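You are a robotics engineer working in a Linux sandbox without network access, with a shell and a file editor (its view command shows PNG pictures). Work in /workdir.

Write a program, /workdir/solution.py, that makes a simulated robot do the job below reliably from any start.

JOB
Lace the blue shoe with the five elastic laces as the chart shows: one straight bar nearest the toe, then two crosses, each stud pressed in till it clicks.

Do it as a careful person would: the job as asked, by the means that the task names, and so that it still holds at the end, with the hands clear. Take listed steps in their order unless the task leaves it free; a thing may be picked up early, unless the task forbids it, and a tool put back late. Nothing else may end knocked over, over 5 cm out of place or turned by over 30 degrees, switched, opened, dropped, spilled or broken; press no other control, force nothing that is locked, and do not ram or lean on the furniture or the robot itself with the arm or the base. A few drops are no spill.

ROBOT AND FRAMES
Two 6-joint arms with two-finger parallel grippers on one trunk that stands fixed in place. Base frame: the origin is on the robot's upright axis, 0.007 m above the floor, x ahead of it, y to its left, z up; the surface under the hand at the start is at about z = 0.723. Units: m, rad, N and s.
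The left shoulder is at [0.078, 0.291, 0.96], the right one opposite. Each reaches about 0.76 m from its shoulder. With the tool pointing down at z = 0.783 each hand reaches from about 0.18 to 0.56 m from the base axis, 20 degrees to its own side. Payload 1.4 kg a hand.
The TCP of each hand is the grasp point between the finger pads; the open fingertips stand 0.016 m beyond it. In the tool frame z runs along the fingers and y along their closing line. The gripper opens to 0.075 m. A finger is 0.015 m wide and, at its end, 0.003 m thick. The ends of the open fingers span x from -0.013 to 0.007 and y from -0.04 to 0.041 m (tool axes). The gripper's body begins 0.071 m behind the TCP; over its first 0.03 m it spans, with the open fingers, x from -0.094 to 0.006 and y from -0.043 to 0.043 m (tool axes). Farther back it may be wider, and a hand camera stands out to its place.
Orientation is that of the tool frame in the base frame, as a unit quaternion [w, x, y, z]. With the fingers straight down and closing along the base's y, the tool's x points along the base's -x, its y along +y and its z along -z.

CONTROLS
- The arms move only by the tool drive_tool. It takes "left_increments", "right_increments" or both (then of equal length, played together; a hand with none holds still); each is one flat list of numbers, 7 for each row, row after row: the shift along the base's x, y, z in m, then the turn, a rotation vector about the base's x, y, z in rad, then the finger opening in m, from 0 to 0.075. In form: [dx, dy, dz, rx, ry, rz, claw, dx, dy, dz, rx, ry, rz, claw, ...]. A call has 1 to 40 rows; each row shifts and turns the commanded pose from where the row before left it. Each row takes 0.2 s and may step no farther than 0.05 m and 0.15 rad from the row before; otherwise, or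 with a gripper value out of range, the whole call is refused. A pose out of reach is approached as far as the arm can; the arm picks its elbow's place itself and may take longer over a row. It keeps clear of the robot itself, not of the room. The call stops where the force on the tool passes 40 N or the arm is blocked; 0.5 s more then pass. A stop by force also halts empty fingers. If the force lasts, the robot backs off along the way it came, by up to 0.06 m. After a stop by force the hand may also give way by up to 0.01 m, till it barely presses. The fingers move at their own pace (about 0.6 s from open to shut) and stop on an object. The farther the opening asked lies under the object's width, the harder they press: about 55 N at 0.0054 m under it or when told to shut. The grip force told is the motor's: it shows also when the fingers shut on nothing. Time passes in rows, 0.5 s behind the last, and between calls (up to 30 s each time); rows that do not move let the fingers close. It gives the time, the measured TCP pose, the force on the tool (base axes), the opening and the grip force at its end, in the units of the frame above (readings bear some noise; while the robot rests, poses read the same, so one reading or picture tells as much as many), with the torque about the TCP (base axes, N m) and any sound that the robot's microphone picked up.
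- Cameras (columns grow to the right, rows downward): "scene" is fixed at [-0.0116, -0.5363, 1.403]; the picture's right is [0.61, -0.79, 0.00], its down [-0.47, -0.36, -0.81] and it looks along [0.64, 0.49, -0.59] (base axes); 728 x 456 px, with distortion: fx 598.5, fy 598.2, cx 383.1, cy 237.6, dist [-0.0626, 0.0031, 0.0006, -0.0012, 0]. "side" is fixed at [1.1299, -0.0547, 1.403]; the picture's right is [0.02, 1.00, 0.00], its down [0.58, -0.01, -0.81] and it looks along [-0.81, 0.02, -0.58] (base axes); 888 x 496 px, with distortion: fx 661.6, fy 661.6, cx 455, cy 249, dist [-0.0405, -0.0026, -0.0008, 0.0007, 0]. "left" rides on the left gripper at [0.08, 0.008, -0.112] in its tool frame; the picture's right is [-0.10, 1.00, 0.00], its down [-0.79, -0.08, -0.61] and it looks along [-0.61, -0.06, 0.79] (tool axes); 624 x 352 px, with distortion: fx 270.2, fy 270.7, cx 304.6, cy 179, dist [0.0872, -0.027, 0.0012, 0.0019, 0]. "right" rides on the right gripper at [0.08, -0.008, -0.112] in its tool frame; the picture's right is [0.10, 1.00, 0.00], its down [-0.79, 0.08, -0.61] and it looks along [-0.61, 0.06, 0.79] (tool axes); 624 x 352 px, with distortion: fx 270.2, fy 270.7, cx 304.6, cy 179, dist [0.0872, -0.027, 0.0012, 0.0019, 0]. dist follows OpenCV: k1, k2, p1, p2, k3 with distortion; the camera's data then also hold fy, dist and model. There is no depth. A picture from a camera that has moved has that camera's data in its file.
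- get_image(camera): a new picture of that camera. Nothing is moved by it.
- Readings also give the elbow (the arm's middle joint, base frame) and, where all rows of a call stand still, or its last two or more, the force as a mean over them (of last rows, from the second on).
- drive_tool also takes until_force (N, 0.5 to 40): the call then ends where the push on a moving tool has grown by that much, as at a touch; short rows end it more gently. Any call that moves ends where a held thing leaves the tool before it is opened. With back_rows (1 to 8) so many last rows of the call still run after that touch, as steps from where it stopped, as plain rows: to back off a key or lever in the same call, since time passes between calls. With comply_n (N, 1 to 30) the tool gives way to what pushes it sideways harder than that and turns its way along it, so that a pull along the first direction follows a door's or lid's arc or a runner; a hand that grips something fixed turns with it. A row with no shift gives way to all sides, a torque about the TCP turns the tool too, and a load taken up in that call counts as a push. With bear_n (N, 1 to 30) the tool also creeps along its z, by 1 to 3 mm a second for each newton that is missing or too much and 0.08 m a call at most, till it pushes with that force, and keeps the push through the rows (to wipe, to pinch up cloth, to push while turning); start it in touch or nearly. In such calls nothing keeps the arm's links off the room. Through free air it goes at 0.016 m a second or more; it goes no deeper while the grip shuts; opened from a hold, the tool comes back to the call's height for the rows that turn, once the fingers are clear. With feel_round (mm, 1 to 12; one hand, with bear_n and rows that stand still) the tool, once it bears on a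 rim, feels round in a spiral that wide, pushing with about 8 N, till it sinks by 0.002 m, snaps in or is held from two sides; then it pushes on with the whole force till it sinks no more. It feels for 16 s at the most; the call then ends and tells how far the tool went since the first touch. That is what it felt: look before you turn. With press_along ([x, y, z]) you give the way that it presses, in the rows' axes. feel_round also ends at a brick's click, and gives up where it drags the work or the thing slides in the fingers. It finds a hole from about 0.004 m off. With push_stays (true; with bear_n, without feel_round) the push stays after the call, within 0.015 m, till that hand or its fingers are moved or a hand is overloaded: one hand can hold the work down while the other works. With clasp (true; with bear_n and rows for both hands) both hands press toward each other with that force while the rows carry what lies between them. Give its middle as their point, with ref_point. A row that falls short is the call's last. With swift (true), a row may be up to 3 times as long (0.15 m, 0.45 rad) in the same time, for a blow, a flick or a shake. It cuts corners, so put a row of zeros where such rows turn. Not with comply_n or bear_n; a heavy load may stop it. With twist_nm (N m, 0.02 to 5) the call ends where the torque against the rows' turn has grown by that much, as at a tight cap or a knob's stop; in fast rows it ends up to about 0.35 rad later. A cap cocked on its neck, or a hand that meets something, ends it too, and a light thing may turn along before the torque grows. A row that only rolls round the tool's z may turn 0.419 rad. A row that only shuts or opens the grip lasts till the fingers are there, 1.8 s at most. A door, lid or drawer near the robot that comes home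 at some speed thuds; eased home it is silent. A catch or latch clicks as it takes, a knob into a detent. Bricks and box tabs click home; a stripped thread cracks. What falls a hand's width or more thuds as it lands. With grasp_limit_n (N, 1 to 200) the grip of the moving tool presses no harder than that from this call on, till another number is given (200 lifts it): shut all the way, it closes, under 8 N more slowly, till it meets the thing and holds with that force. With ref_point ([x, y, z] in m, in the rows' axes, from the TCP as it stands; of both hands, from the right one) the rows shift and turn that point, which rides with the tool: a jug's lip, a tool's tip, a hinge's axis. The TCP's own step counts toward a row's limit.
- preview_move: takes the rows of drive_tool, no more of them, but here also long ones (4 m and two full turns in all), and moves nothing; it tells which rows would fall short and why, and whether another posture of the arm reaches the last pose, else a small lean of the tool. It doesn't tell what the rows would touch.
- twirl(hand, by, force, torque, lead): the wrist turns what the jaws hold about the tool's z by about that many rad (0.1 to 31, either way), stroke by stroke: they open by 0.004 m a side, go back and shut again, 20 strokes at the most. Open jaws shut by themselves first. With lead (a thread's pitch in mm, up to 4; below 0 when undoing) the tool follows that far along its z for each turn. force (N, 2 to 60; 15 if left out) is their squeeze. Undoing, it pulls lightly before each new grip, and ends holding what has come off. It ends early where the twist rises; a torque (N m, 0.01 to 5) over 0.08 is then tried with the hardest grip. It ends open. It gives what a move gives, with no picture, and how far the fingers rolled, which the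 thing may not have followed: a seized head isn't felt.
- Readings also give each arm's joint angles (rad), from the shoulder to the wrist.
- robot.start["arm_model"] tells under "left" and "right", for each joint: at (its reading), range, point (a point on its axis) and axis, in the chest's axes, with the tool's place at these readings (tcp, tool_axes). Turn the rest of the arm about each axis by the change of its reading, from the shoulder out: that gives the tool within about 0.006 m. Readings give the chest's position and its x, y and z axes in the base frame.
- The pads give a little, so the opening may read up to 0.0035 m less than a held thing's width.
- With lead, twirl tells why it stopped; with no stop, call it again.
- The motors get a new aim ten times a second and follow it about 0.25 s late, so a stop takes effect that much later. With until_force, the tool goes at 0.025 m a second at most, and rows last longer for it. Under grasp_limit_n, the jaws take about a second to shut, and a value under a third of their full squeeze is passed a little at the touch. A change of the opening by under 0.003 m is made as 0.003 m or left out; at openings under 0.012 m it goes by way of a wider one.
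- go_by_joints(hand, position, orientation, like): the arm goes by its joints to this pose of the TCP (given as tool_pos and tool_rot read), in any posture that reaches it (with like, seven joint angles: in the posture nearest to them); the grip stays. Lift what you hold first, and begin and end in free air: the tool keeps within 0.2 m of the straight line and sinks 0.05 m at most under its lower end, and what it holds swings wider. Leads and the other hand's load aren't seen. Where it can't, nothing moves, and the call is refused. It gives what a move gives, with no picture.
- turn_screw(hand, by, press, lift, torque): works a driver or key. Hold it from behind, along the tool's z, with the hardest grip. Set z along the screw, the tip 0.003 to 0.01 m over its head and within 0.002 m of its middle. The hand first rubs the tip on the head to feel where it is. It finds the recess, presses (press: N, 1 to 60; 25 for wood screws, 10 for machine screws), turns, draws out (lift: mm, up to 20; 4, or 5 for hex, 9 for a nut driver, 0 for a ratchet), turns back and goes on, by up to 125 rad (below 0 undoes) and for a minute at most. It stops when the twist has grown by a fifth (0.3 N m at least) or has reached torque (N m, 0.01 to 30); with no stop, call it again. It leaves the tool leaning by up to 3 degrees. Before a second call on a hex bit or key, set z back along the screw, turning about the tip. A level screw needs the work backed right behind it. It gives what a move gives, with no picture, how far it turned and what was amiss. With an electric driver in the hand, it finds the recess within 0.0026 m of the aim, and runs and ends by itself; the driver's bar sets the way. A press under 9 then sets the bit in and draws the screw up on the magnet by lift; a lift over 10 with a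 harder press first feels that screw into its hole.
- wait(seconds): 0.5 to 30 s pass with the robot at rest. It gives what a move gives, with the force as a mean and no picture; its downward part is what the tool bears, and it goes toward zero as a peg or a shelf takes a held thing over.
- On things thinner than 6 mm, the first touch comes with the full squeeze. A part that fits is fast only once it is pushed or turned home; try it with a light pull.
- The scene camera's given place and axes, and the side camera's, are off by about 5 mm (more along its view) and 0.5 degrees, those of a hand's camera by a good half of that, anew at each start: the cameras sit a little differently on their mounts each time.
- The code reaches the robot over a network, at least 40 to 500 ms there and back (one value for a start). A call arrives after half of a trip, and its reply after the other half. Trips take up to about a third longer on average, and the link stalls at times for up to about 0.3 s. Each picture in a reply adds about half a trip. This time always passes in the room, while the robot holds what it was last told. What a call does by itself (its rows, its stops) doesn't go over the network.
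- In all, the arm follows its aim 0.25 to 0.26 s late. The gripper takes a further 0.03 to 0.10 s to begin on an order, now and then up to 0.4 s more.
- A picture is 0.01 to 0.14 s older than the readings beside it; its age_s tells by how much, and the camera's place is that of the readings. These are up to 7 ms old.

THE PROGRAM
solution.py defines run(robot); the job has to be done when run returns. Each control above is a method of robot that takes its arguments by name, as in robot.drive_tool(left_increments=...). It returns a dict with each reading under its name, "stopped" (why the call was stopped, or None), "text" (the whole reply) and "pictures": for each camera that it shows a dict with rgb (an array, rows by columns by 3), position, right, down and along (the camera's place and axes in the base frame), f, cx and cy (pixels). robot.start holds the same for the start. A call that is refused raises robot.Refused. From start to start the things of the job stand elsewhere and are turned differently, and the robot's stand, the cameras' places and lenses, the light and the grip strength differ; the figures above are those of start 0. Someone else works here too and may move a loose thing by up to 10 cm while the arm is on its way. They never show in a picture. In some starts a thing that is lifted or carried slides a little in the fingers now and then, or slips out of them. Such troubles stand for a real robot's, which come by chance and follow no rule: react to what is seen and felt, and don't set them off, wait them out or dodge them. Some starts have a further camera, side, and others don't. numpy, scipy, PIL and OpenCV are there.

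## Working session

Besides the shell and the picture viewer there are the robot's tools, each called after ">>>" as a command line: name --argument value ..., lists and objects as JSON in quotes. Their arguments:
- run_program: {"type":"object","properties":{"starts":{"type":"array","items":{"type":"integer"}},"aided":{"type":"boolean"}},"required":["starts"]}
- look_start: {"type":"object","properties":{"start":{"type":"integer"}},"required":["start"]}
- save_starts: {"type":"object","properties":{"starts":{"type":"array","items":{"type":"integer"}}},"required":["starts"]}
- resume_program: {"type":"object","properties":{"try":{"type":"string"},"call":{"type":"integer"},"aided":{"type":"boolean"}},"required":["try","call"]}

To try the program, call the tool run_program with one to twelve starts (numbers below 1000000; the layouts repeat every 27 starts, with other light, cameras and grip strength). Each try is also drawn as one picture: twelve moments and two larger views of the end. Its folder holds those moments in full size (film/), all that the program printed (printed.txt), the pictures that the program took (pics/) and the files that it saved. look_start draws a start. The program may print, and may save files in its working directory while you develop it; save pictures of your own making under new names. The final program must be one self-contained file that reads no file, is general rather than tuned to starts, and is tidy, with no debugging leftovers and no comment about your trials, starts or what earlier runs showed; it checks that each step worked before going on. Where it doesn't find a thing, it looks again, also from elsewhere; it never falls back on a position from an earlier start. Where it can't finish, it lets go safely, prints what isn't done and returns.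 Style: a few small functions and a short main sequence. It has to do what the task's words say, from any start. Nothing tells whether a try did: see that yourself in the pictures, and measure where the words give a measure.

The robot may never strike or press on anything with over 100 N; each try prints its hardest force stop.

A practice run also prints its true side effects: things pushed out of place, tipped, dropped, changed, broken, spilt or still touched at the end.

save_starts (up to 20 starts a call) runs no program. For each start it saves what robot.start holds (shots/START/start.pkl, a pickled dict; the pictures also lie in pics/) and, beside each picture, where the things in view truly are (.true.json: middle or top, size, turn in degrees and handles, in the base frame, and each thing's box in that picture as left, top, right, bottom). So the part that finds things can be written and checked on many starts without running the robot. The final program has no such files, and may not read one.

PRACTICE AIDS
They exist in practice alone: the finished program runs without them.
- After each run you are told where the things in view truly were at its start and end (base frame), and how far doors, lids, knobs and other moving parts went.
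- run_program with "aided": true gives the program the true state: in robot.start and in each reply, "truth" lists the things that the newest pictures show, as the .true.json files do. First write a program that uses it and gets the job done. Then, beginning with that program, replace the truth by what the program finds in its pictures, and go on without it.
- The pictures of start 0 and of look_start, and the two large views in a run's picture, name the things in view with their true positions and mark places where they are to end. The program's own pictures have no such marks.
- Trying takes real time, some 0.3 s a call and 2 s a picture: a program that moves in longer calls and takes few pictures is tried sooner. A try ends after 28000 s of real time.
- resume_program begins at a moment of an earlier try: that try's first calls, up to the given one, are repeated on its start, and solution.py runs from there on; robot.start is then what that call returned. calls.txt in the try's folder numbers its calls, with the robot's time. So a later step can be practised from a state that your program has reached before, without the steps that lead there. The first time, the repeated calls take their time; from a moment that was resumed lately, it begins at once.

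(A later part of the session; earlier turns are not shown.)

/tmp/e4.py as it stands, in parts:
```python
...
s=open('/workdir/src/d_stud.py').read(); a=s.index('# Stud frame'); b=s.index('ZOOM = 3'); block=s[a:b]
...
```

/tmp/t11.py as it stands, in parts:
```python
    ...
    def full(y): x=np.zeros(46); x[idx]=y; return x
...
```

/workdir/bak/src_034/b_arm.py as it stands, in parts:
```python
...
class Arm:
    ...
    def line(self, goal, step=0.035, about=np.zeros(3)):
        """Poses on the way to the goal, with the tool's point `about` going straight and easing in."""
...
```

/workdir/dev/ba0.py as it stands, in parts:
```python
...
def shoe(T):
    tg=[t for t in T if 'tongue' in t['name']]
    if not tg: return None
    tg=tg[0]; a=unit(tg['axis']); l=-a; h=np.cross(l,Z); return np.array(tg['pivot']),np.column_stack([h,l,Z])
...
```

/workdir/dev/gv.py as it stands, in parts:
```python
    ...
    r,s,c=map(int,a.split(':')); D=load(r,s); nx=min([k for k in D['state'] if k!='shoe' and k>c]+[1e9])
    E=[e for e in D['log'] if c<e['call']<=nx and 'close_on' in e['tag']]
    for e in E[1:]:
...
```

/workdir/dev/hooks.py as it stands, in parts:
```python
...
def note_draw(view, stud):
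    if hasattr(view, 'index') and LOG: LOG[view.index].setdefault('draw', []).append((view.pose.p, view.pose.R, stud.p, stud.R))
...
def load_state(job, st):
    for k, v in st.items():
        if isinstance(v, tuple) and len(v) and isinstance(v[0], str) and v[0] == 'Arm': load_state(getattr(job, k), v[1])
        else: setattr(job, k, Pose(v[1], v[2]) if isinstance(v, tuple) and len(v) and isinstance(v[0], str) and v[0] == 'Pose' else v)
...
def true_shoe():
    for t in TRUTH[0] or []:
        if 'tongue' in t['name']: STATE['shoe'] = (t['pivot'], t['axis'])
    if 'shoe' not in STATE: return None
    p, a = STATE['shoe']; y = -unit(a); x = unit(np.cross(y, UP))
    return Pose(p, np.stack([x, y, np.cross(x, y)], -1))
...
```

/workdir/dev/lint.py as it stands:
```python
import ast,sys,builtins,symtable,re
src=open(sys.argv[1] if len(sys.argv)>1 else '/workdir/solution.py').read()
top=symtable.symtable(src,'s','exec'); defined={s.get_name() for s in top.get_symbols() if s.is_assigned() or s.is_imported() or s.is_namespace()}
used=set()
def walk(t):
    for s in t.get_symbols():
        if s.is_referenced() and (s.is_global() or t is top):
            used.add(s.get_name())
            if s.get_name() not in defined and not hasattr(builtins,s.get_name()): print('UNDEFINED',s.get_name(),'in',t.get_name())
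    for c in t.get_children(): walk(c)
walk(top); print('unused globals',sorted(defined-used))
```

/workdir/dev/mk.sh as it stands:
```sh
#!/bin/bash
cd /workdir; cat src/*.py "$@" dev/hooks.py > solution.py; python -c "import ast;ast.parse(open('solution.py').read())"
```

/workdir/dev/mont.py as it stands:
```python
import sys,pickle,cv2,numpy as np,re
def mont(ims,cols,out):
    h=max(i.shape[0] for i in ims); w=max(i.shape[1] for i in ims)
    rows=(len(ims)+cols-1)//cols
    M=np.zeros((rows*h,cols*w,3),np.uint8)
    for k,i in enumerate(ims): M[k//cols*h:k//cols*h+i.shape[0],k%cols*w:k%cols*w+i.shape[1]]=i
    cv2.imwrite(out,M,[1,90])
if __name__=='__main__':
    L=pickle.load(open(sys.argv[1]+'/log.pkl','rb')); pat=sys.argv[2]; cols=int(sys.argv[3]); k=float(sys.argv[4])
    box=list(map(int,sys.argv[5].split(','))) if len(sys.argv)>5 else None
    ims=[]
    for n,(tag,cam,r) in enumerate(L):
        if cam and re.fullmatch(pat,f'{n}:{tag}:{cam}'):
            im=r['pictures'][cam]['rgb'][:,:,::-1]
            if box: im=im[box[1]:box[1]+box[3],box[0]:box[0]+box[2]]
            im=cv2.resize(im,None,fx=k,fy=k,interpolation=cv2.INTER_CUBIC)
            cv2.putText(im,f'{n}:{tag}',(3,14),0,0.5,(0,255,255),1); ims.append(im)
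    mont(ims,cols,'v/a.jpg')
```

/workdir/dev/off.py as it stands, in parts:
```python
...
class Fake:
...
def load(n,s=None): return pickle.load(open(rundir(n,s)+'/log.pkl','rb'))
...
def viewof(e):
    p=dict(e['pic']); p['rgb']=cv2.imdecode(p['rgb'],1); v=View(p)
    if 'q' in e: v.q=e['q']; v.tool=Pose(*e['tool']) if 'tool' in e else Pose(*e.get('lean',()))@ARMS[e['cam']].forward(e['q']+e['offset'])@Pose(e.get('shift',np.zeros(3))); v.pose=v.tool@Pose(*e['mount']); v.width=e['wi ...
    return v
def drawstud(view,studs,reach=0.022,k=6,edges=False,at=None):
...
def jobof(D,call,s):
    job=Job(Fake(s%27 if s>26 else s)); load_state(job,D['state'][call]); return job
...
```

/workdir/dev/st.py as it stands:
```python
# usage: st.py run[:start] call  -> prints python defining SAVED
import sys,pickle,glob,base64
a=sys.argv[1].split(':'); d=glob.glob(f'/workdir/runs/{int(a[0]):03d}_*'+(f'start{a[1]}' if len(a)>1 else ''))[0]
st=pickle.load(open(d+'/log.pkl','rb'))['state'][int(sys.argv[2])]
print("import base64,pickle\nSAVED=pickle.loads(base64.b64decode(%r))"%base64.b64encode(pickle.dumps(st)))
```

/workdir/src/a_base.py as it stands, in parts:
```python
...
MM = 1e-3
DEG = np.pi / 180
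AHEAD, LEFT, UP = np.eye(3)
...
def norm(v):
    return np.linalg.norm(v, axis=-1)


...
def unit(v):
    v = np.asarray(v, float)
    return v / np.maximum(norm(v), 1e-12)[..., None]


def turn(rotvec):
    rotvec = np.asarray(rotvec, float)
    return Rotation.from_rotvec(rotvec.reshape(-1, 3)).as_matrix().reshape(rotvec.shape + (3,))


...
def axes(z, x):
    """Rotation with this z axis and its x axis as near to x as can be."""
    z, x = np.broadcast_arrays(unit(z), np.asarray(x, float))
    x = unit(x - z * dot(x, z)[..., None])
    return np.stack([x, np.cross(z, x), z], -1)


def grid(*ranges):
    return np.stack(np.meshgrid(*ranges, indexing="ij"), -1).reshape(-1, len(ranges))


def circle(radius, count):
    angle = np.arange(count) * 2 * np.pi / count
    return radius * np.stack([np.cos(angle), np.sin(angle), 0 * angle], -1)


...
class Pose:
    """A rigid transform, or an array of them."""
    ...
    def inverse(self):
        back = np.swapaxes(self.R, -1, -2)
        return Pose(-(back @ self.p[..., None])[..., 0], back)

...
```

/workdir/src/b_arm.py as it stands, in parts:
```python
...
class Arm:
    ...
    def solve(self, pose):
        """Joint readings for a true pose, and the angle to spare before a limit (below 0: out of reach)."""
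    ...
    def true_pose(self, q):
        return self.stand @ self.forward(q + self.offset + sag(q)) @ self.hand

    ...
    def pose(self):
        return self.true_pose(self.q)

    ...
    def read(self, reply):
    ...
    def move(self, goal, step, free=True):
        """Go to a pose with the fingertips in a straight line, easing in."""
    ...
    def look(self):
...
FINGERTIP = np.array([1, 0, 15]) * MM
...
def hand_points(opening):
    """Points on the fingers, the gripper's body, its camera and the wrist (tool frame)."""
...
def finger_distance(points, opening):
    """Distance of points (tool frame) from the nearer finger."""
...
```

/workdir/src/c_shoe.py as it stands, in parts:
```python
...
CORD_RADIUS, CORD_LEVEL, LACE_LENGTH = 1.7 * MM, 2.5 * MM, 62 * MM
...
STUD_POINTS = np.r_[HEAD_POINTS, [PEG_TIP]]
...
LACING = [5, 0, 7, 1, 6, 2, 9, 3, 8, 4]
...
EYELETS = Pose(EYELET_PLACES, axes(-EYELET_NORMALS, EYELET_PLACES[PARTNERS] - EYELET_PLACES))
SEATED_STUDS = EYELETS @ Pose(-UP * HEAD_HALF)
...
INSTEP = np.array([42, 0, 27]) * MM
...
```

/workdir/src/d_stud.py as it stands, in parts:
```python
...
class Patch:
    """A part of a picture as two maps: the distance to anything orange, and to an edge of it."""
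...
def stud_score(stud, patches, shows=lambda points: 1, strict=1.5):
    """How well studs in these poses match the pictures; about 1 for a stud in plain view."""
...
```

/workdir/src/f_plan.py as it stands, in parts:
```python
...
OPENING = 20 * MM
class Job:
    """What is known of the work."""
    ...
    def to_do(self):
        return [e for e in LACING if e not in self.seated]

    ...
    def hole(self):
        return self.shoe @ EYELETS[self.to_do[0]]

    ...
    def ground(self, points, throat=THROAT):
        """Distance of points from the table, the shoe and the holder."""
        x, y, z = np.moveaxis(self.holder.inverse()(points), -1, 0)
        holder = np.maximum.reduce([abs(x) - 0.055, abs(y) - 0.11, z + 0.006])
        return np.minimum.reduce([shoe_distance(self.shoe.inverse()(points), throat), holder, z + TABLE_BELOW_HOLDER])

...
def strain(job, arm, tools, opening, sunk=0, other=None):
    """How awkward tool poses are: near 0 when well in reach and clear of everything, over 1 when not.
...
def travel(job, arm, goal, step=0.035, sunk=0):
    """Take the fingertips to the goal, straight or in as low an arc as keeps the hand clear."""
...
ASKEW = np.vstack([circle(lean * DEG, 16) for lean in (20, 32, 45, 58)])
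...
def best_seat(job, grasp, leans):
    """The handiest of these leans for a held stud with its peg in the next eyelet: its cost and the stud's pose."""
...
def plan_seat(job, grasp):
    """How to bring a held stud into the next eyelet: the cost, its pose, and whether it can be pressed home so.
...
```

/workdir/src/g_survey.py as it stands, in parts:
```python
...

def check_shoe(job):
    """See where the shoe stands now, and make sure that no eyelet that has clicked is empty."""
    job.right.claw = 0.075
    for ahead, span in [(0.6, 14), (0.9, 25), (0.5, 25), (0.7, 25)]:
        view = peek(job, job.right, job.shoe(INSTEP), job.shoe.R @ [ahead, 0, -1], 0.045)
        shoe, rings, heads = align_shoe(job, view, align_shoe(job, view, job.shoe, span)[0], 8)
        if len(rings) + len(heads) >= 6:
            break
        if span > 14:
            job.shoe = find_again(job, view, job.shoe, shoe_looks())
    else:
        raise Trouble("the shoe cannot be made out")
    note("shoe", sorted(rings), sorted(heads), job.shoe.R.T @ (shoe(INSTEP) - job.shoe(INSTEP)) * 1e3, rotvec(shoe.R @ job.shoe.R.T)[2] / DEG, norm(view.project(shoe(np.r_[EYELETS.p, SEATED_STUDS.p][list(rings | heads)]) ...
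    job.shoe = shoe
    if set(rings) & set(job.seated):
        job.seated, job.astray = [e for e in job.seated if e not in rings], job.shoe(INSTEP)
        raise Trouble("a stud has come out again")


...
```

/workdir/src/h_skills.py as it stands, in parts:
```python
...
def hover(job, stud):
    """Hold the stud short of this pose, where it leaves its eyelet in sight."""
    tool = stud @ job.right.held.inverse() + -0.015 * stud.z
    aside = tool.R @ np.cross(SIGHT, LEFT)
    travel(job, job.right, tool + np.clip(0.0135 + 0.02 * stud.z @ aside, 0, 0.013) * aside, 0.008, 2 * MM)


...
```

```bash
cd /workdir && cat > dev/xlay.py <<'E'


def measure_free(job):
    arm = job.right; view = arm.look(); shoe = true_shoe()
    S = [t for t in TRUTH[0] if 'stud' in t['name']]
    known = np.r_[shoe(SEATED_STUDS.p[job.seated]), [arm.pose(FINGERTIP)]]
    S = [t for t in S if norm(t['centre'] - shoe(INSTEP)) < 0.09]
    t = max(S, key=lambda t: norm(known - t['centre']).min())
    c = shoe.inverse()(np.array(t['centre']))
    az, dx, dy = grid(np.arange(0, 360, 8) * DEG, np.arange(-5, 5.1, .5) * MM, np.arange(-5, 5.1, .5) * MM).T
    tl, yaw = t['tilt'] * DEG, t['yaw'] * DEG
    z = np.c_[np.sin(tl) * np.cos(az), np.sin(tl) * np.sin(az), -np.cos(tl) + 0 * az]
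    x = unit(np.cross([-np.sin(yaw), np.cos(yaw), 0], z)); x *= -np.sign(x @ [np.cos(yaw), np.sin(yaw), 0])[:, None]
    R = axes(job.shoe(c) - view.pose.p, view.pose.x)
    tries = Pose(job.shoe(c) - 3 * MM * z + dx[:, None] * R[:, 0] + dy[:, None] * R[:, 1], axes(z, x))
    sc = stud_score(tries, [Patch(view, job.shoe(c), 0.025)], strict=0.3); s = tries[sc.argmax()]
    note_draw(view, s)
    return ('(%.0f %.0f %.0f|%.1f %.1f %.1f)%.1f' % (*(c * 1e3 - 3 * s.z @ job.shoe.R), *(s.z @ job.shoe.R), sc.max())).replace('0.', '.')

def lay_trial(job, heelward, lean, slope, far=0.052, high=0.03, keep=1):
    arm = job.right
    across = -np.sign(EYELETS.p[job.to_do[0], 1]) * job.shoe.y
    place = job.hole(-0.019 * UP) + far * across + high * UP + heelward * (job.shoe.x + 0.5 * UP)
    tool = Pose(place, axes(lean * job.shoe.x - UP, across + slope * job.shoe.x)) @ arm.held.inverse()
    travel(job, arm, tool + 0.05 * UP)
    arm.move(tool, 0.012)
    _, stud, _ = plan_seat(job, arm.held)
    if keep: arm.move(tool + 0.8 * (job.hole(-0.019 * UP) - place), 0.008)
    hover(job, stud)
    arm.move(stud @ arm.held.inverse() + -0.009 * stud.z, 0.004)
    out = measure_free(job)
    arm.move(arm.pose + 0.06 * UP + 0.03 * across + -0.02 * job.shoe.x, 0.02)
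    return out

def lace(job):
    for args in TRIALS:
        try: out = lay_trial(job, *args)
        except Trouble as t: out = str(t)[-20:]
        print(*args, out)
E
cat > /tmp/x.py <<'E'
TRIALS=[(h,l,s) for h in (0.019,0.034) for l in (0.2,0.6,1.0) for s in (0.7,0.1)]
E
python dev/st.py 49:64 606 > /tmp/st.py; dev/mk.sh /tmp/st.py dev/xlay.py /tmp/x.py; python dev/lint.py
```

```text
unused globals ['contextlib', 'time']
```

>>> resume_program --try "049_start64" --call 606 --aided true

```text
start 64: the program ran to its end; ended at 1758 s after 92 calls; force stops 0; side effects: elastic b is still touched; picture: runs/050_start64/film.png
truly, at the start (base frame, m): orange elastic lace middle [0.578, 0.19, 0.754]; lace stud middle [0.548, 0.185, 0.754], turned -81.0 degrees; lace stud middle [0.609, 0.195, 0.754], turned 99.0 degrees; orange elastic lace middle [0.585, 0.148, 0.754]; lace stud middle [0.554, 0.143, 0.754], turned -81.0 degrees; lace stud middle [0.615, 0.153, 0.754], turned 99.0 degrees; orange elastic lace middle [0.592, 0.107, 0.754]; lace stud middle [0.561, 0.102, 0.754], turned -81.0 degrees; lace stud middle [0.622, 0.112, 0.754], turned 99.0 degrees; orange elastic lace middle [0.598, 0.065, 0.754]; lace stud middle [0.568, 0.061, 0.754], turned -81.0 degrees; lace stud middle [0.629, 0.07, 0.754], turned 99.0 degrees; orange elastic lace middle [0.605, 0.024, 0.754]; lace stud middle [0.574, 0.019, 0.754], turned -81.0 degrees; lace stud middle [0.636, 0.029, 0.754], turned 99.0 degrees; blue shoe tongue middle [0.514, -0.325, 0.838], turned to -6.5 degrees (shut -43.0, open 0.0)
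truly, at the end (base frame, m): orange elastic lace middle [0.471, -0.328, 0.83]; lace stud middle [0.468, -0.35, 0.832], turned 9.0 degrees; lace stud middle [0.467, -0.304, 0.832], turned -179.0 degrees; orange elastic lace middle [0.493, -0.326, 0.842]; lace stud middle [0.483, -0.349, 0.84], turned -22.0 degrees; lace stud middle [0.497, -0.303, 0.848], turned 152.0 degrees; orange elastic lace middle [0.495, -0.325, 0.846]; lace stud middle [0.498, -0.349, 0.848], turned 7.0 degrees; lace stud middle [0.482, -0.304, 0.839], turned -153.0 degrees; orange elastic lace middle [0.519, -0.327, 0.857]; lace stud middle [0.511, -0.356, 0.852], turned 178.0 degrees; lace stud middle [0.53, -0.301, 0.857], turned 159.0 degrees; orange elastic lace middle [0.498, -0.341, 0.907]; lace stud middle [0.498, -0.34, 0.877], turned 12.0 degrees; lace stud middle [0.495, -0.33, 0.924], turned -167.0 degrees; blue shoe tongue middle [0.515, -0.326, 0.837], turned to -6.6 degrees (shut -43.0, open 0.0)
truly, parts that move: blue shoe tongue turns from -43 (shut) to 0 (open) degrees: -6.5 at the start, -6.6 to -6.5 on the way, -6.6 at the end
0.019 0.2 0.7 (63 -28 41|.5 -.4 -.8).9
0.019 0.2 0.1 (62 -23 48|-.4 -.1 -.9).9
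0.019 0.6 0.7 (42 -17 42|.7 -.6 -.3).9
0.019 0.6 0.1 (63 -23 47|.8 -.1 -.6).9
0.019 1.0 0.7 (68 -24 50|.3 -.2 -.9).8
0.019 1.0 0.1 (63 -30 40|.7 .3 -.7)1.0
0.034 0.2 0.7 (62 -28 40|.5 -.3 -.8).9
0.034 0.2 0.1 (64 -30 39|.8 .6 .2).9
0.034 0.6 0.7 (64 -31 40|.6 -.1 -.8).9
0.034 0.6 0.1 (64 -30 39|.9 .2 .3).8
0.034 1.0 0.7 (67 -31 40|-.6 .3 -.8).9
0.034 1.0 0.1 (64 -31 39|.9 .2 .3).8
All ten studs have clicked home.
```

```bash
cd /workdir && cat > dev/xv.py <<'E'
import sys; exec(open('/workdir/dev/off.py').read())
D=load(*sys.argv[1].split(':')); ims=[]
for e in D['log']:
    if 'draw' in e and 'measure' in e['tag']:
        v=viewof(e); d=e['draw'][-1]; ims.append(cv2.resize(drawstud(v,[Pose(d[2],d[3])],0.03),(220,220),interpolation=cv2.INTER_AREA))
while len(ims)%6: ims.append(0*ims[0])
cv2.imwrite('/workdir/v/a.jpg',np.vstack([np.hstack(ims[k:k+6]) for k in range(0,len(ims),6)]))
E
python dev/xv.py 50
```

```text
(no output)
```

View /workdir/v/a.jpg

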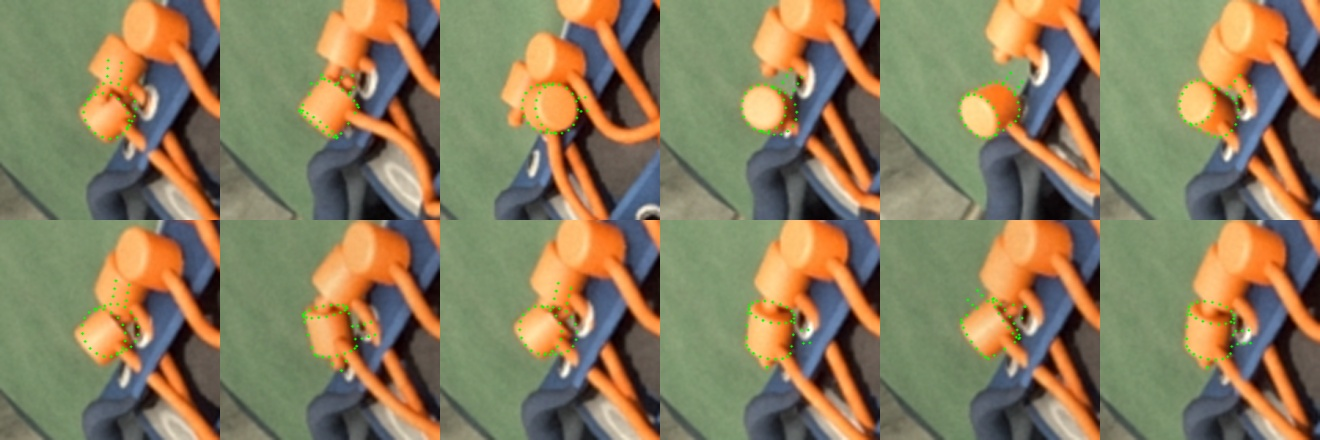

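```bash
cd /workdir && cat > dev/trap.py <<'E'
import sys; exec(open('/workdir/dev/off.py').read())
OUT[0]=open('/dev/null','w')
def mk(tilts):
    spin, tilt, shallow, ahead = grid(np.arange(0, 360, 15) * DEG, tilts * DEG, [0, 1], [0, 1]).T
    R, slant = turn(-LEFT * tilt[:, None]) @ turn(UP * spin[:, None]), abs(np.sin(tilt))
    over_cord = abs(np.sin(spin)) > 0.55
    depth = np.where(over_cord, 0.3 - 1.5 * slant ** 2, 2 - 3.2 * slant) - shallow * (1.3 + 2 * slant)
    shift = np.outer(1 - 3 * slant ** 4, UP) + np.outer(2.5 * ahead, AHEAD) - depth[:, None] * R[..., 2]
    return Pose(FINGERTIP + MM * shift, R), (tilt/DEG).round(), (spin/DEG).round()
G,T,S=mk(np.arange(-150,-59,10))
for a in sys.argv[1:]:
    r,s=a.split(':'); D=load(r,s)
    for n in (7,9):
        c=[c for c,st in D['state'].items() if c!='shoe' and len(st['seated'])==7][0]
        job=jobof(D,c,int(s)); job.seated=LACING[:n]; job.laid=True; job.right.claw=OPENING
        stud=job.shoe@Pose(MM*np.array([70.5,-32,36]),axes([-1,0.1,0],[0,.85,.5]))
        tools=stud@G.inverse(); st=strain(job,job.right,tools,16*MM,0); sp=job.right.solve(tools)[1]
        o=[]
        for t in np.unique(T)[::-1]:
            ks=np.where(T==t)[0]; ks=ks[np.argsort(st[ks])[:12]]
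            if st[ks[0]]>30: o.append('%d:-(%.2f)'%(-t,sp[T==t].max())); continue
            c=[(st[k],best_seat(job,G[k],ASKEW)[0],S[k]) for k in ks if st[k]<30]
            b=min(c,key=lambda c:c[0]+c[1]); o.append('%d:%.1f+%.1f@%d'%(-t,b[0],min(b[1],99),b[2]))
        print(a,n,job.shoe.p[:2],'%.0f'%(np.arctan2(*job.shoe.x[1::-1])/DEG),*o[:8])
print(job.right.low,job.right.high)
E
python dev/trap.py 49:1001 49:3003 49:5005 49:6006 49:8008 47:50 47:52 47:63
```

```text
49:1001 7 [ 0.38 -0.37] -15 60:-(-0.71) 70:-(-0.14) 80:-(0.22) 90:1.1+1.2@120 100:0.5+1.5@120 110:0.7+1.9@120 120:0.6+2.6@120 130:0.5+3.1@120
49:1001 9 [ 0.38 -0.37] -15 60:-(-0.71) 70:-(-0.14) 80:-(0.22) 90:1.1+2.6@120 100:0.5+2.9@120 110:1.1+4.7@105 120:7.8+3.2@90 130:0.5+99.0@120
49:3003 7 [ 0.51 -0.32] 3 60:-(-4.66) 70:-(-3.68) 80:-(-2.66) 90:-(-1.60) 100:-(-0.54) 110:2.1+1.8@105 120:0.6+2.3@120 130:0.4+3.1@120
49:3003 9 [ 0.51 -0.32] 3 60:-(-4.66) 70:-(-3.68) 80:-(-2.66) 90:-(-1.60) 100:-(-0.54) 110:2.1+3.1@105 120:1.0+2.9@105 130:1.5+3.8@105
49:5005 7 [ 0.46 -0.33] 2 60:-(-2.45) 70:-(-1.58) 80:-(-0.68) 90:-(0.24) 100:1.6+1.2@105 110:0.7+1.8@120 120:0.7+2.4@120 130:0.5+3.1@120
49:5005 9 [ 0.46 -0.33] 2 60:-(-2.45) 70:-(-1.58) 80:-(-0.68) 90:-(0.24) 100:1.6+2.6@105 110:1.1+2.9@105 120:1.8+6.7@105 130:6.8+8.2@90
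49:6006 7 [ 0.43 -0.37] -14 60:-(-2.39) 70:-(-1.53) 80:-(-0.63) 90:25.1+1.0@90 100:0.6+1.1@120 110:0.6+1.8@120 120:0.5+2.4@120 130:0.4+3.1@120
49:6006 9 [ 0.43 -0.37] -14 60:-(-2.39) 70:-(-1.53) 80:-(-0.63) 90:25.1+1.7@90 100:0.6+2.8@120 110:1.1+2.9@105 120:0.9+3.7@105 130:6.8+8.1@90
49:8008 7 [ 0.43 -0.41] -17 60:-(-2.62) 70:-(-1.73) 80:-(-0.82) 90:-(0.11) 100:0.6+1.1@120 110:0.6+1.8@120 120:0.5+2.4@120 130:0.4+3.1@120
49:8008 9 [ 0.43 -0.41] -17 60:-(-2.62) 70:-(-1.73) 80:-(-0.82) 90:-(0.11) 100:0.6+2.9@120 110:1.1+2.9@105 120:0.9+3.8@105 130:6.8+8.1@90
47:50 7 [ 0.48 -0.34] -1 60:-(-3.22) 70:-(-2.31) 80:-(-1.36) 90:-(-0.39) 100:11.6+1.2@90 110:0.7+1.8@120 120:0.6+2.4@120 130:0.5+3.1@120
47:50 9 [ 0.48 -0.34] -1 60:-(-3.22) 70:-(-2.31) 80:-(-1.36) 90:-(-0.39) 100:11.6+2.1@90 110:1.1+2.9@105 120:1.0+3.2@105 130:6.8+8.1@90
47:52 7 [ 0.48 -0.33] -1 60:-(-3.98) 70:-(-3.04) 80:-(-2.04) 90:-(-1.03) 100:-(-0.03) 110:0.7+1.8@120 120:0.5+2.4@120 130:0.4+3.1@120
47:52 9 [ 0.48 -0.33] -1 60:-(-3.98) 70:-(-3.04) 80:-(-2.04) 90:-(-1.03) 100:-(-0.03) 110:1.1+2.9@105 120:0.9+3.0@105 130:1.5+4.1@105
47:63 7 [ 0.43 -0.39] -18 60:-(-1.85) 70:-(-1.02) 80:-(-0.15) 90:3.4+1.1@105 100:0.6+1.1@120 110:0.6+1.8@120 120:0.5+2.4@120 130:0.4+3.1@120
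47:63 9 [ 0.43 -0.39] -18 60:-(-1.85) 70:-(-1.02) 80:-(-0.15) 90:3.4+2.1@105 100:0.6+2.8@120 110:1.1+3.2@105 120:7.7+3.2@90 130:6.8+8.2@90
[-2.58 -1.54  0.03 -1.54  0.03 -2.06] [3.02 2.06 3.05 1.54 3.11 2.06]
```

```bash
cd /workdir && python dev/sq.py 49 64 9 | cut -c1-330; echo; python dev/sq.py 49 5005 9 | cut -c1-330
```

```text
622 e(1 1 -6 65/40) L(69 -31 38|-.5 .7 -.5|-.0 .6 .8)0.86 e(3 -3 -3 65/58) c1.4 G(1.4 .0 15.3 th50 xy1.0 r0.07) H(-.1 .0 14.3 0.44) e(-1 3 -3 79/58)
645 H(.0 .0 14.4 0.33) e(-4 1 -2 37/28) AIM 1.78 (32 0 -0) E(-2 -0 1)
657 e(1 0 -6 27/23) L(74 -33 41|-.3 .3 -.9|-.1 .9 .4)0.89 e(2 -0 -6 27/26) c1.4 G(1.0 .0 15.9 th25 xy1.0 r0.34) !something is in the way of s
694 L(75 -32 41|-.3 .3 -.9|-.1 .9 .4)0.92 e(1 -1 -5 26/26) c1.8 G(1.9 .0 17.8 th25 xy1.0 r0.59) !the right arm was stopped dr
730 e(1 1 -8 94/43) L(70 -32 34|-1.0 -.0 .1|.0 1.0 .1)0.80 e(-0 -5 0 94/96) c4.4 G(2.0 .0 13.3 th110 xy0.7 r0.21) H(2.6 .0 14.5 0.40) e(4 2 -1 89/96)
755 ANEW 1.44 !the stud cannot be brought t
761 L(81 -32 42|-.8 -.1 -.5|-.2 .9 .3)0.89 e(1 -4 -3 59/58) c4.6 G(2.2 .0 13.0 th90 xy0.9 r0.49) H(3.0 .0 13.2 0.44) e(1 4 -0 54/58)
778 H(3.5 .0 13.5 0.34) e(-6 2 -0 39/42) AIM 4.37 (47 -6 57) E(-3 -2 1)
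787 L(79 -30 48|-.4 .5 -.8|.3 .9 .4)0.96 e(2 -2 -5 39/40) c2.0 G(1.1 .0 15.8 th35 xy1.0 r0.74) !holds no stud check_held<clo
823 e(-2 -4 -3 66/70) L(71 -32 38|-.0 .7 -.7|.1 .7 .7)0.75 e(3 -2 -5 66/47) c0.4 G(.9 .0 15.8 th15 xy0.7 r0.17) !holds no stud check_held<clo
858 e(3 1 -9 74/48) L(19 4 16|.9 -.4 -.3|-.5 -.7 -.4)0.89 e(-3 -5 -1 74/74) c3.3 G(3.1 .0 17.6 th-15 xy-0.9 r0.84) !there is no room for to get 
884 e(1 -3 -8 74/18) L(19 4 17|.9 -.4 -.3|-.5 -.8 -.2)0.87 e(-1 -5 -1 74/73) c3.9 G(2.9 .0 17.7 th-20 xy-1.0 r1.61) !holds no stud check_held<clo
920 e(4 -2 0 93/96) L(24 1 18|.9 .4 -.1|.3 -.7 .7)0.92 e(4 -3 0 93/87) c3.5 G(2.6 .0 17.8 th-25 xy-1.0 r0.86) !holds no stud check_held<clo
960 e(4 -3 0 106/108) L(26 3 16|.8 .6 .2|.4 -.7 .5)0.88 e(4 -5 1 106/103) c7.4 G(1.3 .0 17.5 th-45 xy-1.0 r2.95) !holds no stud check_held<clo
1002 L(61 -23 42|.3 .5 -.8|.5 .7 .6)0.88 L(14 25 18|.3 .0 -1.0|.1 -1.0 .0)0.7 e(-5 -4 -6 103/43) L(32 2 16|.6 .8 .2|.5 -.6 .6)0.94 e(4 -3 1 103/105) c13.3 G(.2 .0 16.2 th-60 xy-1.0 r6.88) !something is in the way of s

542 e(1 2 -9 92/49) L(73 -29 35|.7 .4 -.6|-.0 .8 .6)0.67 e(-6 1 -5 92/40) L(66 -27 41|.9 -.3 .2|.2 .9 .2)0.67 L(39 -24 37|.4 .3 -.8|.5 .7 .5)0.82 L(8 -21 18|.4 .1 -.9|.2 1.0 .2)0.98 e(0 4 -5 92/87) L(72 -31 36|-1.0 .1 .1|.1 .8 .6)0.81 e(2 -4 -1 92/94) c4.4 G(2.0 .0 13.3 th110 xy1.0 r0.28) H(2.0 .0 13.6 0.32) e(-1 4 -2 88/94)
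590 H(2.3 .0 13.8 0.29) e(-2 6 -2 76/79) AIM 4.30 (48 37 55) E(-1 -0 1)
603 L(78 -30 45|-.5 .7 -.5|.7 .7 .3)0.93 e(1 -4 -3 66/63) c2.3 G(1.3 .0 15.6 th45 xy0.9 r0.23) H(-1.6 .0 14.2 0.45) e(8 -3 2 68/64) !cannot reach there move<take
629 H(-1.8 .0 14.1 0.29) e(-6 0 1 28/27) AIM 2.68 (31 -8 29) E(1 3 -1)
642 L(64 -31 37|.9 .5 -.1|-.5 .9 .0)0.88 e(-1 5 -1 83/86) c4.5 G(3.5 .0 15.3 th0 xy0.3 r1.70) !holds no stud check_held<clo
674 L(74 -32 41|-.5 .6 -.7|-.1 .7 .7)0.89 e(2 0 -5 53/48) c1.7 G(1.2 .0 15.7 th40 xy1.0 r0.31) !holds no stud check_held<clo
701 e(2 -1 -5 44/40) L(75 -32 41|-.4 .5 -.8|-.1 .8 .6)0.95 e(2 -1 -5 44/42) c2.1 G(1.1 .0 15.8 th35 xy0.9 r0.72) H(4.4 .0 17.4 0.33) e(9 -1 -3 62/42)
729 H(4.4 .0 17.4 0.32) e(-3 3 -3 48/49) AIM 1.30 home(-0 -0 15) E(0 -1 3)
742 L(72 -31 40|-.6 .7 -.5|.2 .7 .7)0.89 e(3 -2 -5 63/61) c2.7 G(1.4 .0 15.3 th50 xy1.0 r0.36) H(3.3 .0 17.9 0.39) e(-6 1 -6 76/61)
766 H(2.3 .0 17.3 0.42) e(8 3 -5 41/45) AIM 2.35 home(6 -1 15) E(-2 2 5)
785 e(2 -1 -4 51/42) L(73 -33 39|-.5 .6 -.7|.1 .8 .6)0.88 e(2 -1 -4 51/48) c1.8 G(1.2 .0 15.7 th40 xy1.0 r0.48) !something is in the way of s
825 L(67 -34 36|-.6 .3 -.7|.1 .9 .3)0.91 e(1 -2 -4 43/44) c3.9 G(1.3 .0 15.6 th45 xy1.0 r0.93) !something is in the way of s
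856 L(67 -33 36|-.6 .3 -.7|.1 .9 .3)0.90 e(0 -2 -5 45/42) c3.6 G(2.9 .0 17.7 th40 xy1.0 r0.92) !something is in the way of s
887 e(0 2 -6 46/34) L(68 -32 37|-.4 .5 -.8|-.0 .8 .5)0.74 e(2 -3 -5 46/38) c2.2 G(2.2 .0 17.9 th30 xy0.7 r0.55) H(3.4 .0 2.7 0.31) e(0 -5 -3 55/38)
918 H(3.6 .0 2.8 0.39) e(6 1 -5 43/49) AIM 1.18 home(0 0 0) E(-4 -3 7) E(-4 -5 6) E(-5 -5 6) !the peg keeps missing its ey
944 L(72 -34 46|.2 .7 -.7|-.3 .7 .6)0.93 e(2 2 -4 50/47) c0.2 G(1.0 .0 15.7 th5 xy0.7 r0.06) H(2.8 -.0 16.8 0.32) e(1 2 -4 48/48)
963 H(3.0 -.0 16.9 0.33) e(-2 2 -4 52/49) AIM 0.29 home(0 0 0) E(-1 -1 1) SNAP
```

```bash
cd /workdir && cat > dev/pk.py <<'E'
import sys; exec(open('/workdir/dev/off.py').read())
OUT[0]=open('/dev/null','w')
rows=[]
for d in sorted(sum([glob.glob(f'/workdir/runs/{g}_*') for g in sys.argv[1:]],[])):
    s=int(d.split('start')[1]); T=open(d+'/out.txt').read(); D=None
    for b in T.split('==== STATE ')[1:]:
        L=re.findall(r'^loose \[(.*?)\] \[(.*?)\] \[(.*?)\] (\S+)',b,re.M); G=re.search(r'^grasp \[(.*?)\] \[(.*?)\] \[(.*?)\] reach (\S+) (\S+)',b,re.M)
        if not(L and G): continue
        D=D or pickle.load(open(d+'/log.pkl','rb')); c=int(b.split()[0]); st=D['state'][c]
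        f=lambda v:np.array(v.split(),float)
        H=re.search(r'^held \[(.*?)\].* moved (\S+)',b,re.M); t=re.search(r'TROUBLE (.*)',b)
        res='ok' if H else 'W' if 'way' in t[1] or 'stopped' in t[1] else 'E' if 'holds no' in t[1] else '?'
        rows.append(dict(run=d.split('/')[-1][1:3],s=s,c=c,st=st,L=[f(v) for v in L[-1][:3]],G=[f(v) for v in G.groups()[:3]],aside=float(G[5]),reach=float(G[4]),res=res,H=f(H[1]) if H else None,moved=float(H[2]) if H else None))
pickle.dump(rows,open('/tmp/pk.pkl','wb')); print(len(rows))
E
python dev/pk.py 046 047 049
cat > /tmp/a.py <<'E'
import sys; exec(open('/workdir/dev/off.py').read())
rows=pickle.load(open('/tmp/pk.pkl','rb')); job=Job(Fake(0)); F=[]
for r in rows:
    load_state(job,r['st']); stud=job.shoe@Pose(r['L'][0]*MM,axes(r['L'][1],r['L'][2])); g=Pose((r['G'][0]+[0,r['aside'],0])*MM,axes(r['G'][1],r['G'][2])); tool=stud@g.inverse()
    sunk=np.clip(-job.ground(stud(STUD_POINTS)).min(), -2 * MM, 3 * MM)
    cord=stud(grid(MM*np.arange(7,20,1.5),[0],[CORD_LEVEL]))
    straight=finger_distance(tool.inverse()(cord),OPENING).min()-CORD_RADIUS
    # room under the finger for the cord: finger distance + ground distance along the cord
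    room=(finger_distance(tool.inverse()(cord),OPENING)+job.ground(cord)+sunk).min()-2*CORD_RADIUS
    gap=(job.ground(tool(hand_points(OPENING)))+sunk).min()
    bad=r['res'] in 'WE' ; F.append((room/MM,straight/MM,gap/MM,bad,abs(r['moved'] or 0)>2.5,abs(r['G'][2][1]),len(job.seated),sunk/MM,r['L'][0][0],r['reach']))
F=np.array(F,float)
for name,k,E in [('room',0,[-9,-2,-1,0,1,2,4,8,99]),('straight',1,[-9,-1,0,.5,1,2,99]),('gap',2,[-9,1,2,3,4,6,99]),('xy',5,[0,.3,.55,.8,.93,1.01]),('n',6,range(11)),('sunk',7,[-3,-1.9,-1,0,1,2,4]),('x',8,[0,20,35,50,60,68,72,76,99]),('reach',9,[0,.1,.2,.3,.5,.8,1.5,99])]:
    print(name,*['[%g] %d/%d/%d'%(a,F[m,3].sum(),F[m,4].sum(),m.sum()) for a,b in zip(E,E[1:]) for m in [(F[:,k]>=a)&(F[:,k]<b)]])
E
python /tmp/a.py
```

```text
350
room [-9] 1/0/3 [-2] 2/0/21 [-1] 5/2/40 [0] 4/3/49 [1] 4/2/52 [2] 4/3/98 [4] 7/7/77 [8] 2/0/10
straight [-9] 8/2/49 [-1] 1/2/36 [0] 3/2/48 [0.5] 6/2/56 [1] 5/6/87 [2] 6/3/74
gap [-9] 4/0/8 [1] 8/3/31 [2] 8/1/83 [3] 5/3/79 [4] 3/7/84 [6] 1/3/65
xy [0] 4/0/10 [0.3] 1/0/21 [0.55] 1/2/40 [0.8] 4/6/91 [0.93] 19/9/188
n [0] 0/0/0 [1] 0/4/47 [2] 0/0/0 [3] 0/3/49 [4] 0/0/1 [5] 3/4/74 [6] 0/0/1 [7] 4/2/74 [8] 2/0/3 [9] 20/4/101
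sunk [-3] 0/0/4 [-1.9] 2/3/26 [-1] 3/4/116 [0] 11/8/154 [1] 4/2/32 [2] 9/0/18
x [0] 1/1/35 [20] 6/7/86 [35] 4/0/38 [50] 0/1/25 [60] 8/2/62 [68] 1/0/35 [72] 4/2/31 [76] 3/1/7
reach [0] 1/2/78 [0.1] 2/3/74 [0.2] 1/4/55 [0.3] 5/2/68 [0.5] 6/6/48 [0.8] 4/0/11 [1.5] 10/0/16
```

```bash
cd /workdir && cat > dev/bl.py <<'E'
# bl.py run:start:state ... : settles and refinds of one state
import sys,re,glob
v=lambda s,f='%.1f':' '.join(f%float(x) for x in s.split()).replace('0.','.')
for a in sys.argv[1:]:
    r,s,c=a.split(':'); T=open(glob.glob(f'/workdir/runs/{int(r):03d}_*start{s}/out.txt')[0]).read()
    b=[b for b in T.split('==== STATE ')[1:] if b.split()[0]==c][0]; o=[a]
    for l in b[b.find('\ngrasp'):].split('\n'):
        g=re.findall(r'\[(.*?)\]',l)
        if l.startswith('grasp'): o.append('aside %s back(%s)'%(re.search(r'reach \S+ (\S+)',l)[1],v(g[-1])))
        if l.startswith('settle'): o.append('S(%s)'%v(g[0],'%.0f'))
        if l.startswith('refind'): o.append('R(%s)%s'%(v(' '.join(g[0].split()[:2])),l.split()[-1][1:4]))
        if l.startswith('  [') : w=re.search(r' w (\S+)',l)[1]
        if l.startswith('held'): o.append('H(%s)'%v(g[0]))
        if '!!!!' in l: o.append('!'+l[13:30]+' w'+w); break
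    print(*o)
E
python dev/bl.py 49:64:657 49:64:694 49:64:787 49:5005:701 49:5005:742 49:5005:785 49:5005:825 49:5005:856 49:5005:887; python - <<'E'
import pickle
for r in pickle.load(open('/tmp/pk.pkl','rb')):
    if r['res'] in 'WE' and r['s'] not in (64,5005): print(r['run'],r['s'],r['c'],len(r['st']['seated']),r['res'],r['L'][0].round(),r['L'][1].round(1),r['reach'],end='; ')
E
```

```text
49:64:657 aside -0.0 back(.3 .2 -.9) S(1 -2 -0) R(-3.8 5.0).66 S(3 -0 -3) S(-0 -2 -3) S(-0 -1 -3) S(0 -2 -2) S(0 -2 -2) S(0 -2 -2) S(0 -2 -3) S(0 -2 -2) !something is in t w0.02
49:64:694 aside 2.0 back(.0 -.0 -1.0) S(1 -1 4) S(-0 -0 -0) R(1.0 2.5).45 S(-0 -0 -1) R(-.8 4.2).01 S(0 0 -1) S(-0 -1 2) S(1 -1 4) S(1 -1 3) S(-3 -0 -2) S(2 0 -0) S(2 0 -2) S(-2 -1 0) !the right arm was w0.004
49:64:787 aside 2.0 back(.3 .0 -.9) S(-7 1 -0) S(3 -2 4) S(0 -0 1) R(1.2 5.0).45 S(2 0 -0) R(-.2 5.0).98 S(-1 0 -1) S(1 -1 0) S(-0 -0 -2) S(1 -0 2) S(-2 2 -5) S(1 -1 3) S(1 -2 3) S(1 -1 1) !the right hand ho w0.0
49:5005:701 aside 2.0 back(.0 -.0 -1.0) S(1 -1 3) S(-0 1 -2) R(1.0 5.0).60 S(0 0 -1) R(-.5 3.2).08 S(1 1 -0) S(0 1 -1) S(1 -2 4) S(1 0 2) S(-0 -0 0) H(4.4 .0 17.4)
49:5005:742 aside 2.0 back(-.0 .0 -1.0) S(1 -2 3) S(-1 2 -3) S(0 -1 2) R(3.0 -3.0).63 S(-1 -1 1) R(-.2 -3.0).88 S(1 -1 -2) S(1 -1 -2) S(1 -1 -2) S(1 -1 -2) S(0 -1 -2) S(-1 -1 -2) H(3.3 .0 17.9)
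49:5005:785 aside 2.0 back(.0 .0 -1.0) S(-0 -2 4) S(-1 1 -2) R(1.0 4.5).75 S(1 0 0) R(.5 2.7).97 S(-1 0 -1) S(-1 0 -1) S(2 -2 2) S(2 -1 2) S(-1 1 -3) S(1 -1 1) S(-3 0 -1) S(2 -3 4) !something is in t w0.021
49:5005:825 aside 2.0 back(.0 -.0 -1.0) S(3 0 0) R(2.2 5.0).57 S(2 -0 -5) S(1 -0 -5) S(1 -1 -5) S(1 -1 -5) S(1 -1 -4) S(1 -1 -4) S(1 -1 -4) S(1 -1 -4) !something is in t w0.02
49:5005:856 aside 2.0 back(.3 -.0 -.9) S(1 -1 -2) R(4.0 4.7).74 S(5 -4 -9) S(5 -4 -8) S(5 -4 -8) S(5 -4 -8) S(5 -4 -7) S(5 -4 -7) S(5 -4 -7) S(5 -4 -7) !something is in t w0.02
49:5005:887 aside 2.0 back(.3 -.0 -.9) S(3 -2 -1) S(3 -2 -1) S(-2 1 1) R(3.5 1.2).79 S(-1 -0 -1) R(.0 .7).79 S(1 -1 -3) S(1 0 -3) S(0 -1 -3) S(0 0 -3) S(-0 -1 -3) S(-0 0 -2) S(0 -0 -2) H(3.4 .0 2.7)
46 45 483 7 W [26.  1. 20.] [ 0.2 -0.4  0.9] 1.382; 46 45 677 7 W [ 47. -25.  41.] [-0.4  0.9  0.2] 1.738; 46 45 803 7 W [ 46. -22.  40.] [-0.5  0.9 -0.1] 2.596; 46 45 836 7 E [ 46. -21.  41.] [-0.4  0.9 -0.1] 3.006; 46 52 292 5 E [29. 37. 22.] [-0.6 -0.5 -0.6] 0.278; 46 52 520 9 W [63. 30. 40.] [ 0.8 -0.6  0.1] 4.993; 46 52 560 9 W [65. 30. 40.] [ 0.8 -0.6  0.1] 5.409; 46 52 603 9 E [63. 34. 31.] [ 0.9 -0.2  0.4] 1.912; 46 52 663 9 W [86. -7. 44.] [ 0.5  0.7 -0.6] 0.595; 46 52 700 9 E [86. -6. 45.] [ 0.5  0.7 -0.5] 0.505; 47 52 315 5 E [ 37. -15.  40.] [ 0.  -0.6 -0.8] 0.132; 47 57 557 8 W [-132.  431.  -70.] [ 0. -0. -1.] 0.063; 47 57 590 8 W [-108.  426.  -71.] [-0.4 -0.9  0.1] 0.651; 47 65 305 5 E [ 30. -35.  22.] [-1.   0.2 -0. ] 0.673; 49 1001 492 9 E [ 66. -32.  38.] [-0.6  0.3 -0.7] 0.461; 49 4004 717 9 W [ 67. -32.  38.] [-0.7  0.4 -0.6] 0.423; 
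```

```bash
cd /workdir && cat > dev/rf.py <<'E'
import sys; exec(open('/workdir/dev/off.py').read())
rows=[]
for d in sorted(sum([glob.glob(f'/workdir/runs/{g}_*') for g in sys.argv[1:]],[])):
    s=int(d.split('start')[1]); T=open(d+'/out.txt').read(); D=pickle.load(open(d+'/log.pkl','rb'))
    for b in T.split('==== STATE ')[1:]:
        if '\nloose' not in b or '\ngrasp' not in b: continue
        c=int(b.split()[0]); st=D['state'][c]
        if len(st['seated'])%2==0: continue
        R=np.array([[float(x) for x in m.split()] for m in re.findall(r'^refind \[(.*?)\]',b[b.find('\ngrasp'):],re.M)])
        E=[e for e in D['log'] if e['call']>c and e['tag'].startswith('close_on')][:len(R)]
        if len(R)==2: rows.append(dict(run=d.split('/')[-1][1:3],s=s,c=c,R=R,q=E[1]['q'],offset=st['right'][1]['offset'],n=len(st['seated'])))
pickle.dump(rows,open('/tmp/rf.pkl','wb'))
E
python dev/rf.py 047 049; python - <<'E'
import pickle,numpy as np,collections
rows=pickle.load(open('/tmp/rf.pkl','rb')); G=collections.defaultdict(list)
for r in rows: G[r['run'],r['s']].append(r)
for k,v in G.items():
    v.sort(key=lambda r:r['q'][1:4].sum())
    print(*k,'%.0f'%(v[0]['offset'][3]*1e3),*['%d:%.0f'%(np.degrees(r['q'][1:4].sum()),r['R'][:,1].sum()) for r in v[:2]+v[2:][-6:]])
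E
```

```text
47 50 30 124:-1 152:0 166:0 169:1 173:1 186:-1 186:-0 189:1
47 52 -39 121:0 167:0 172:0 173:0 175:-0 176:0 184:0 188:-1
47 56 35 169:0 182:0 184:0 187:0 189:0 199:1
47 57 38 172:1 178:0 180:0 184:1 190:-0 194:0 196:-0 198:-0
47 58 9 162:0 174:0 178:-0 183:0 183:0 196:-0 199:-0 201:0
47 59 17 116:-0 143:-0 170:-3 171:0 178:-0 185:-0 187:-0
47 60 -27 113:0 148:0 164:-0 165:-0 167:-0 169:0 172:-0 184:-0
47 61 -59 151:0 170:0 179:0 181:-0 183:0 183:0 185:0 191:-0
47 62 23 159:-1 172:0 173:-0 175:-0 177:-0 179:-0 185:0 190:-0
47 63 54 179:0 181:1 185:-0 191:0 193:-0 194:1 195:0
47 65 53 156:-1 163:-0 173:1 174:2 186:-0 188:4 189:2 190:5
49 1001 24 140:-0 165:-0 191:-0 196:-1 199:-0 200:0 201:-0 209:-1
49 10010 8 173:0 180:-0 180:0 182:0 193:-0 195:-0 196:-0
49 2002 11 164:0 170:0 189:-1 190:-1 192:-0 199:-0 201:-0 205:-0
49 3003 -25 115:0 126:-0 165:-0 166:0 166:0 174:0 176:0 182:1
49 4004 21 166:-0 166:-0 176:-0 177:-1 178:0 181:-1 186:1 190:0
49 5005 76 94:0 163:-0 179:-4 179:8 181:8 183:0 189:1 189:8
49 59 16 162:-0 171:-0 188:-0 189:-0 216:0
49 6006 -39 167:0 176:0 181:-1 186:0 187:-0 190:0 191:-0 195:-0
49 64 71 112:-1 113:1 180:4 181:4 183:6 188:5 189:2 191:0
49 7007 -41 172:-0 175:-0 180:-0 182:-0 182:0 188:-0 200:-0 217:-0
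49 8008 -33 164:-0 169:0 175:0 176:-1 180:-0 186:-1 195:-1 196:-0
49 9009 19 140:-1 150:-1 152:-0 157:-1 160:1 161:-1 166:0 168:-0
```

```bash
cd /workdir && python - <<'E'
import pickle,numpy as np
rows=pickle.load(open('/tmp/rf.pkl','rb'))
rows.sort(key=lambda r:-(r['q'][3]+r['offset'][3]))
print(*['%.3f%+.0f:%.0f'%(r['q'][3],r['offset'][3]*1e3,r['R'][:,1].sum()) for r in rows[:40]])
E
```

```text
1.420+76:8 1.432+53:5 1.423+53:4 1.431+23:-0 1.397+54:1 1.369+71:5 1.359+76:8 1.353+76:8 1.401+16:0 1.395+21:0 1.339+76:2 1.391+16:-0 1.370+30:-1 1.326+71:10 1.334+53:2 1.348+35:1 1.371+11:-0 1.327+54:0 1.308+71:4 1.341+38:-0 1.333+38:-0 1.361+9:-0 1.285+76:8 1.283+76:-4 1.400-41:-0 1.397-39:-0 1.326+24:-0 1.277+71:0 1.319+30:1 1.275+71:6 1.272+71:2 1.330+11:-0 1.264+76:7 1.331+9:-0 1.263+76:1 1.263+71:4 1.308+24:-1 1.307+24:-0 1.355-27:-0 1.272+54:0
```

```bash
cd /workdir && cat > dev/wp.py <<'E'
import sys; exec(open('/workdir/dev/off.py').read())
OUT[0]=open('/dev/null','w')
res={}
for a in sys.argv[1:]:
    r,s=a.split(':'); D=load(r,s); calls=sorted(c for c in D['state'] if c!='shoe'); job=Job(Fake(0)); o=[]
    for e in D['log']:
        if e['cam']!='right' or 'q' not in e or e['call']<calls[0]: continue
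        c=max(c for c in calls if c<e['call']) if e['call']>calls[0] else calls[0]; load_state(job,D['state'][c])
        if len(job.seated)<4 or np.degrees(e['q'][1:4].sum())<150 or 'check_shoe' in e['tag']: continue
        v=viewof(e); arm=job.right
        if norm(v.tool.p-job.shoe(INSTEP))>0.1: continue
        P=Patch(v,job.shoe(INSTEP),0.06); ds=np.arange(-0.07,0.07,0.002)
        best=[]
        cams=arm.true_pose(e['q']+grid([0],[0],[0],ds,np.arange(-0.012,0.013,0.003),[0]))@arm.mount
        studs=(v.pose@cams.inverse())[:,None]@(job.shoe@SEATED_STUDS[job.seated])
        sc=stud_score(studs,[P],strict=0.3).mean(1); k=sc.argmax()
        m=[m for m in D['mov'] if m['call']<e['call'] and m['side']=='right'][-2:]
        o.append((np.degrees(e['q'][1:4].sum()+arm.offset[1:4].sum()),ds[k//9]*1e3,(k%9-4)*3,sc[k],e['call'],np.degrees(e['q'][4]),np.degrees(e['q'][5]),(m[1]['command']-m[1]['q'])[3]*1e3))
    res[a]=np.array(o)
pickle.dump(res,open('/tmp/wp.pkl','wb'))
im=np.full((200*len(res),900,3),255,np.uint8)
for k,(a,o) in enumerate(res.items()):
    y0=200*k+80; cv2.line(im,(0,y0),(900,y0),(180,180,180)); cv2.line(im,(0,y0+60),(900,y0+60),(220,220,220)); cv2.putText(im,a,(5,y0-50),0,.5,(0,0,0))
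    for p in range(150,220,10): cv2.putText(im,str(p),((p-148)*13-10,y0+115),0,.4,(0,0,0))
    for r in o:
        if r[3]>0.35: cv2.circle(im,(int((r[0]-148)*13),int(y0-2*r[1])),3,(0,0,255) if r[7]>0 else (255,0,0),-1)
cv2.imwrite('/workdir/v/a.png',im)
E
python dev/wp.py 49:64 49:5005 47:65 49:4004
```

```text
(no output)
```

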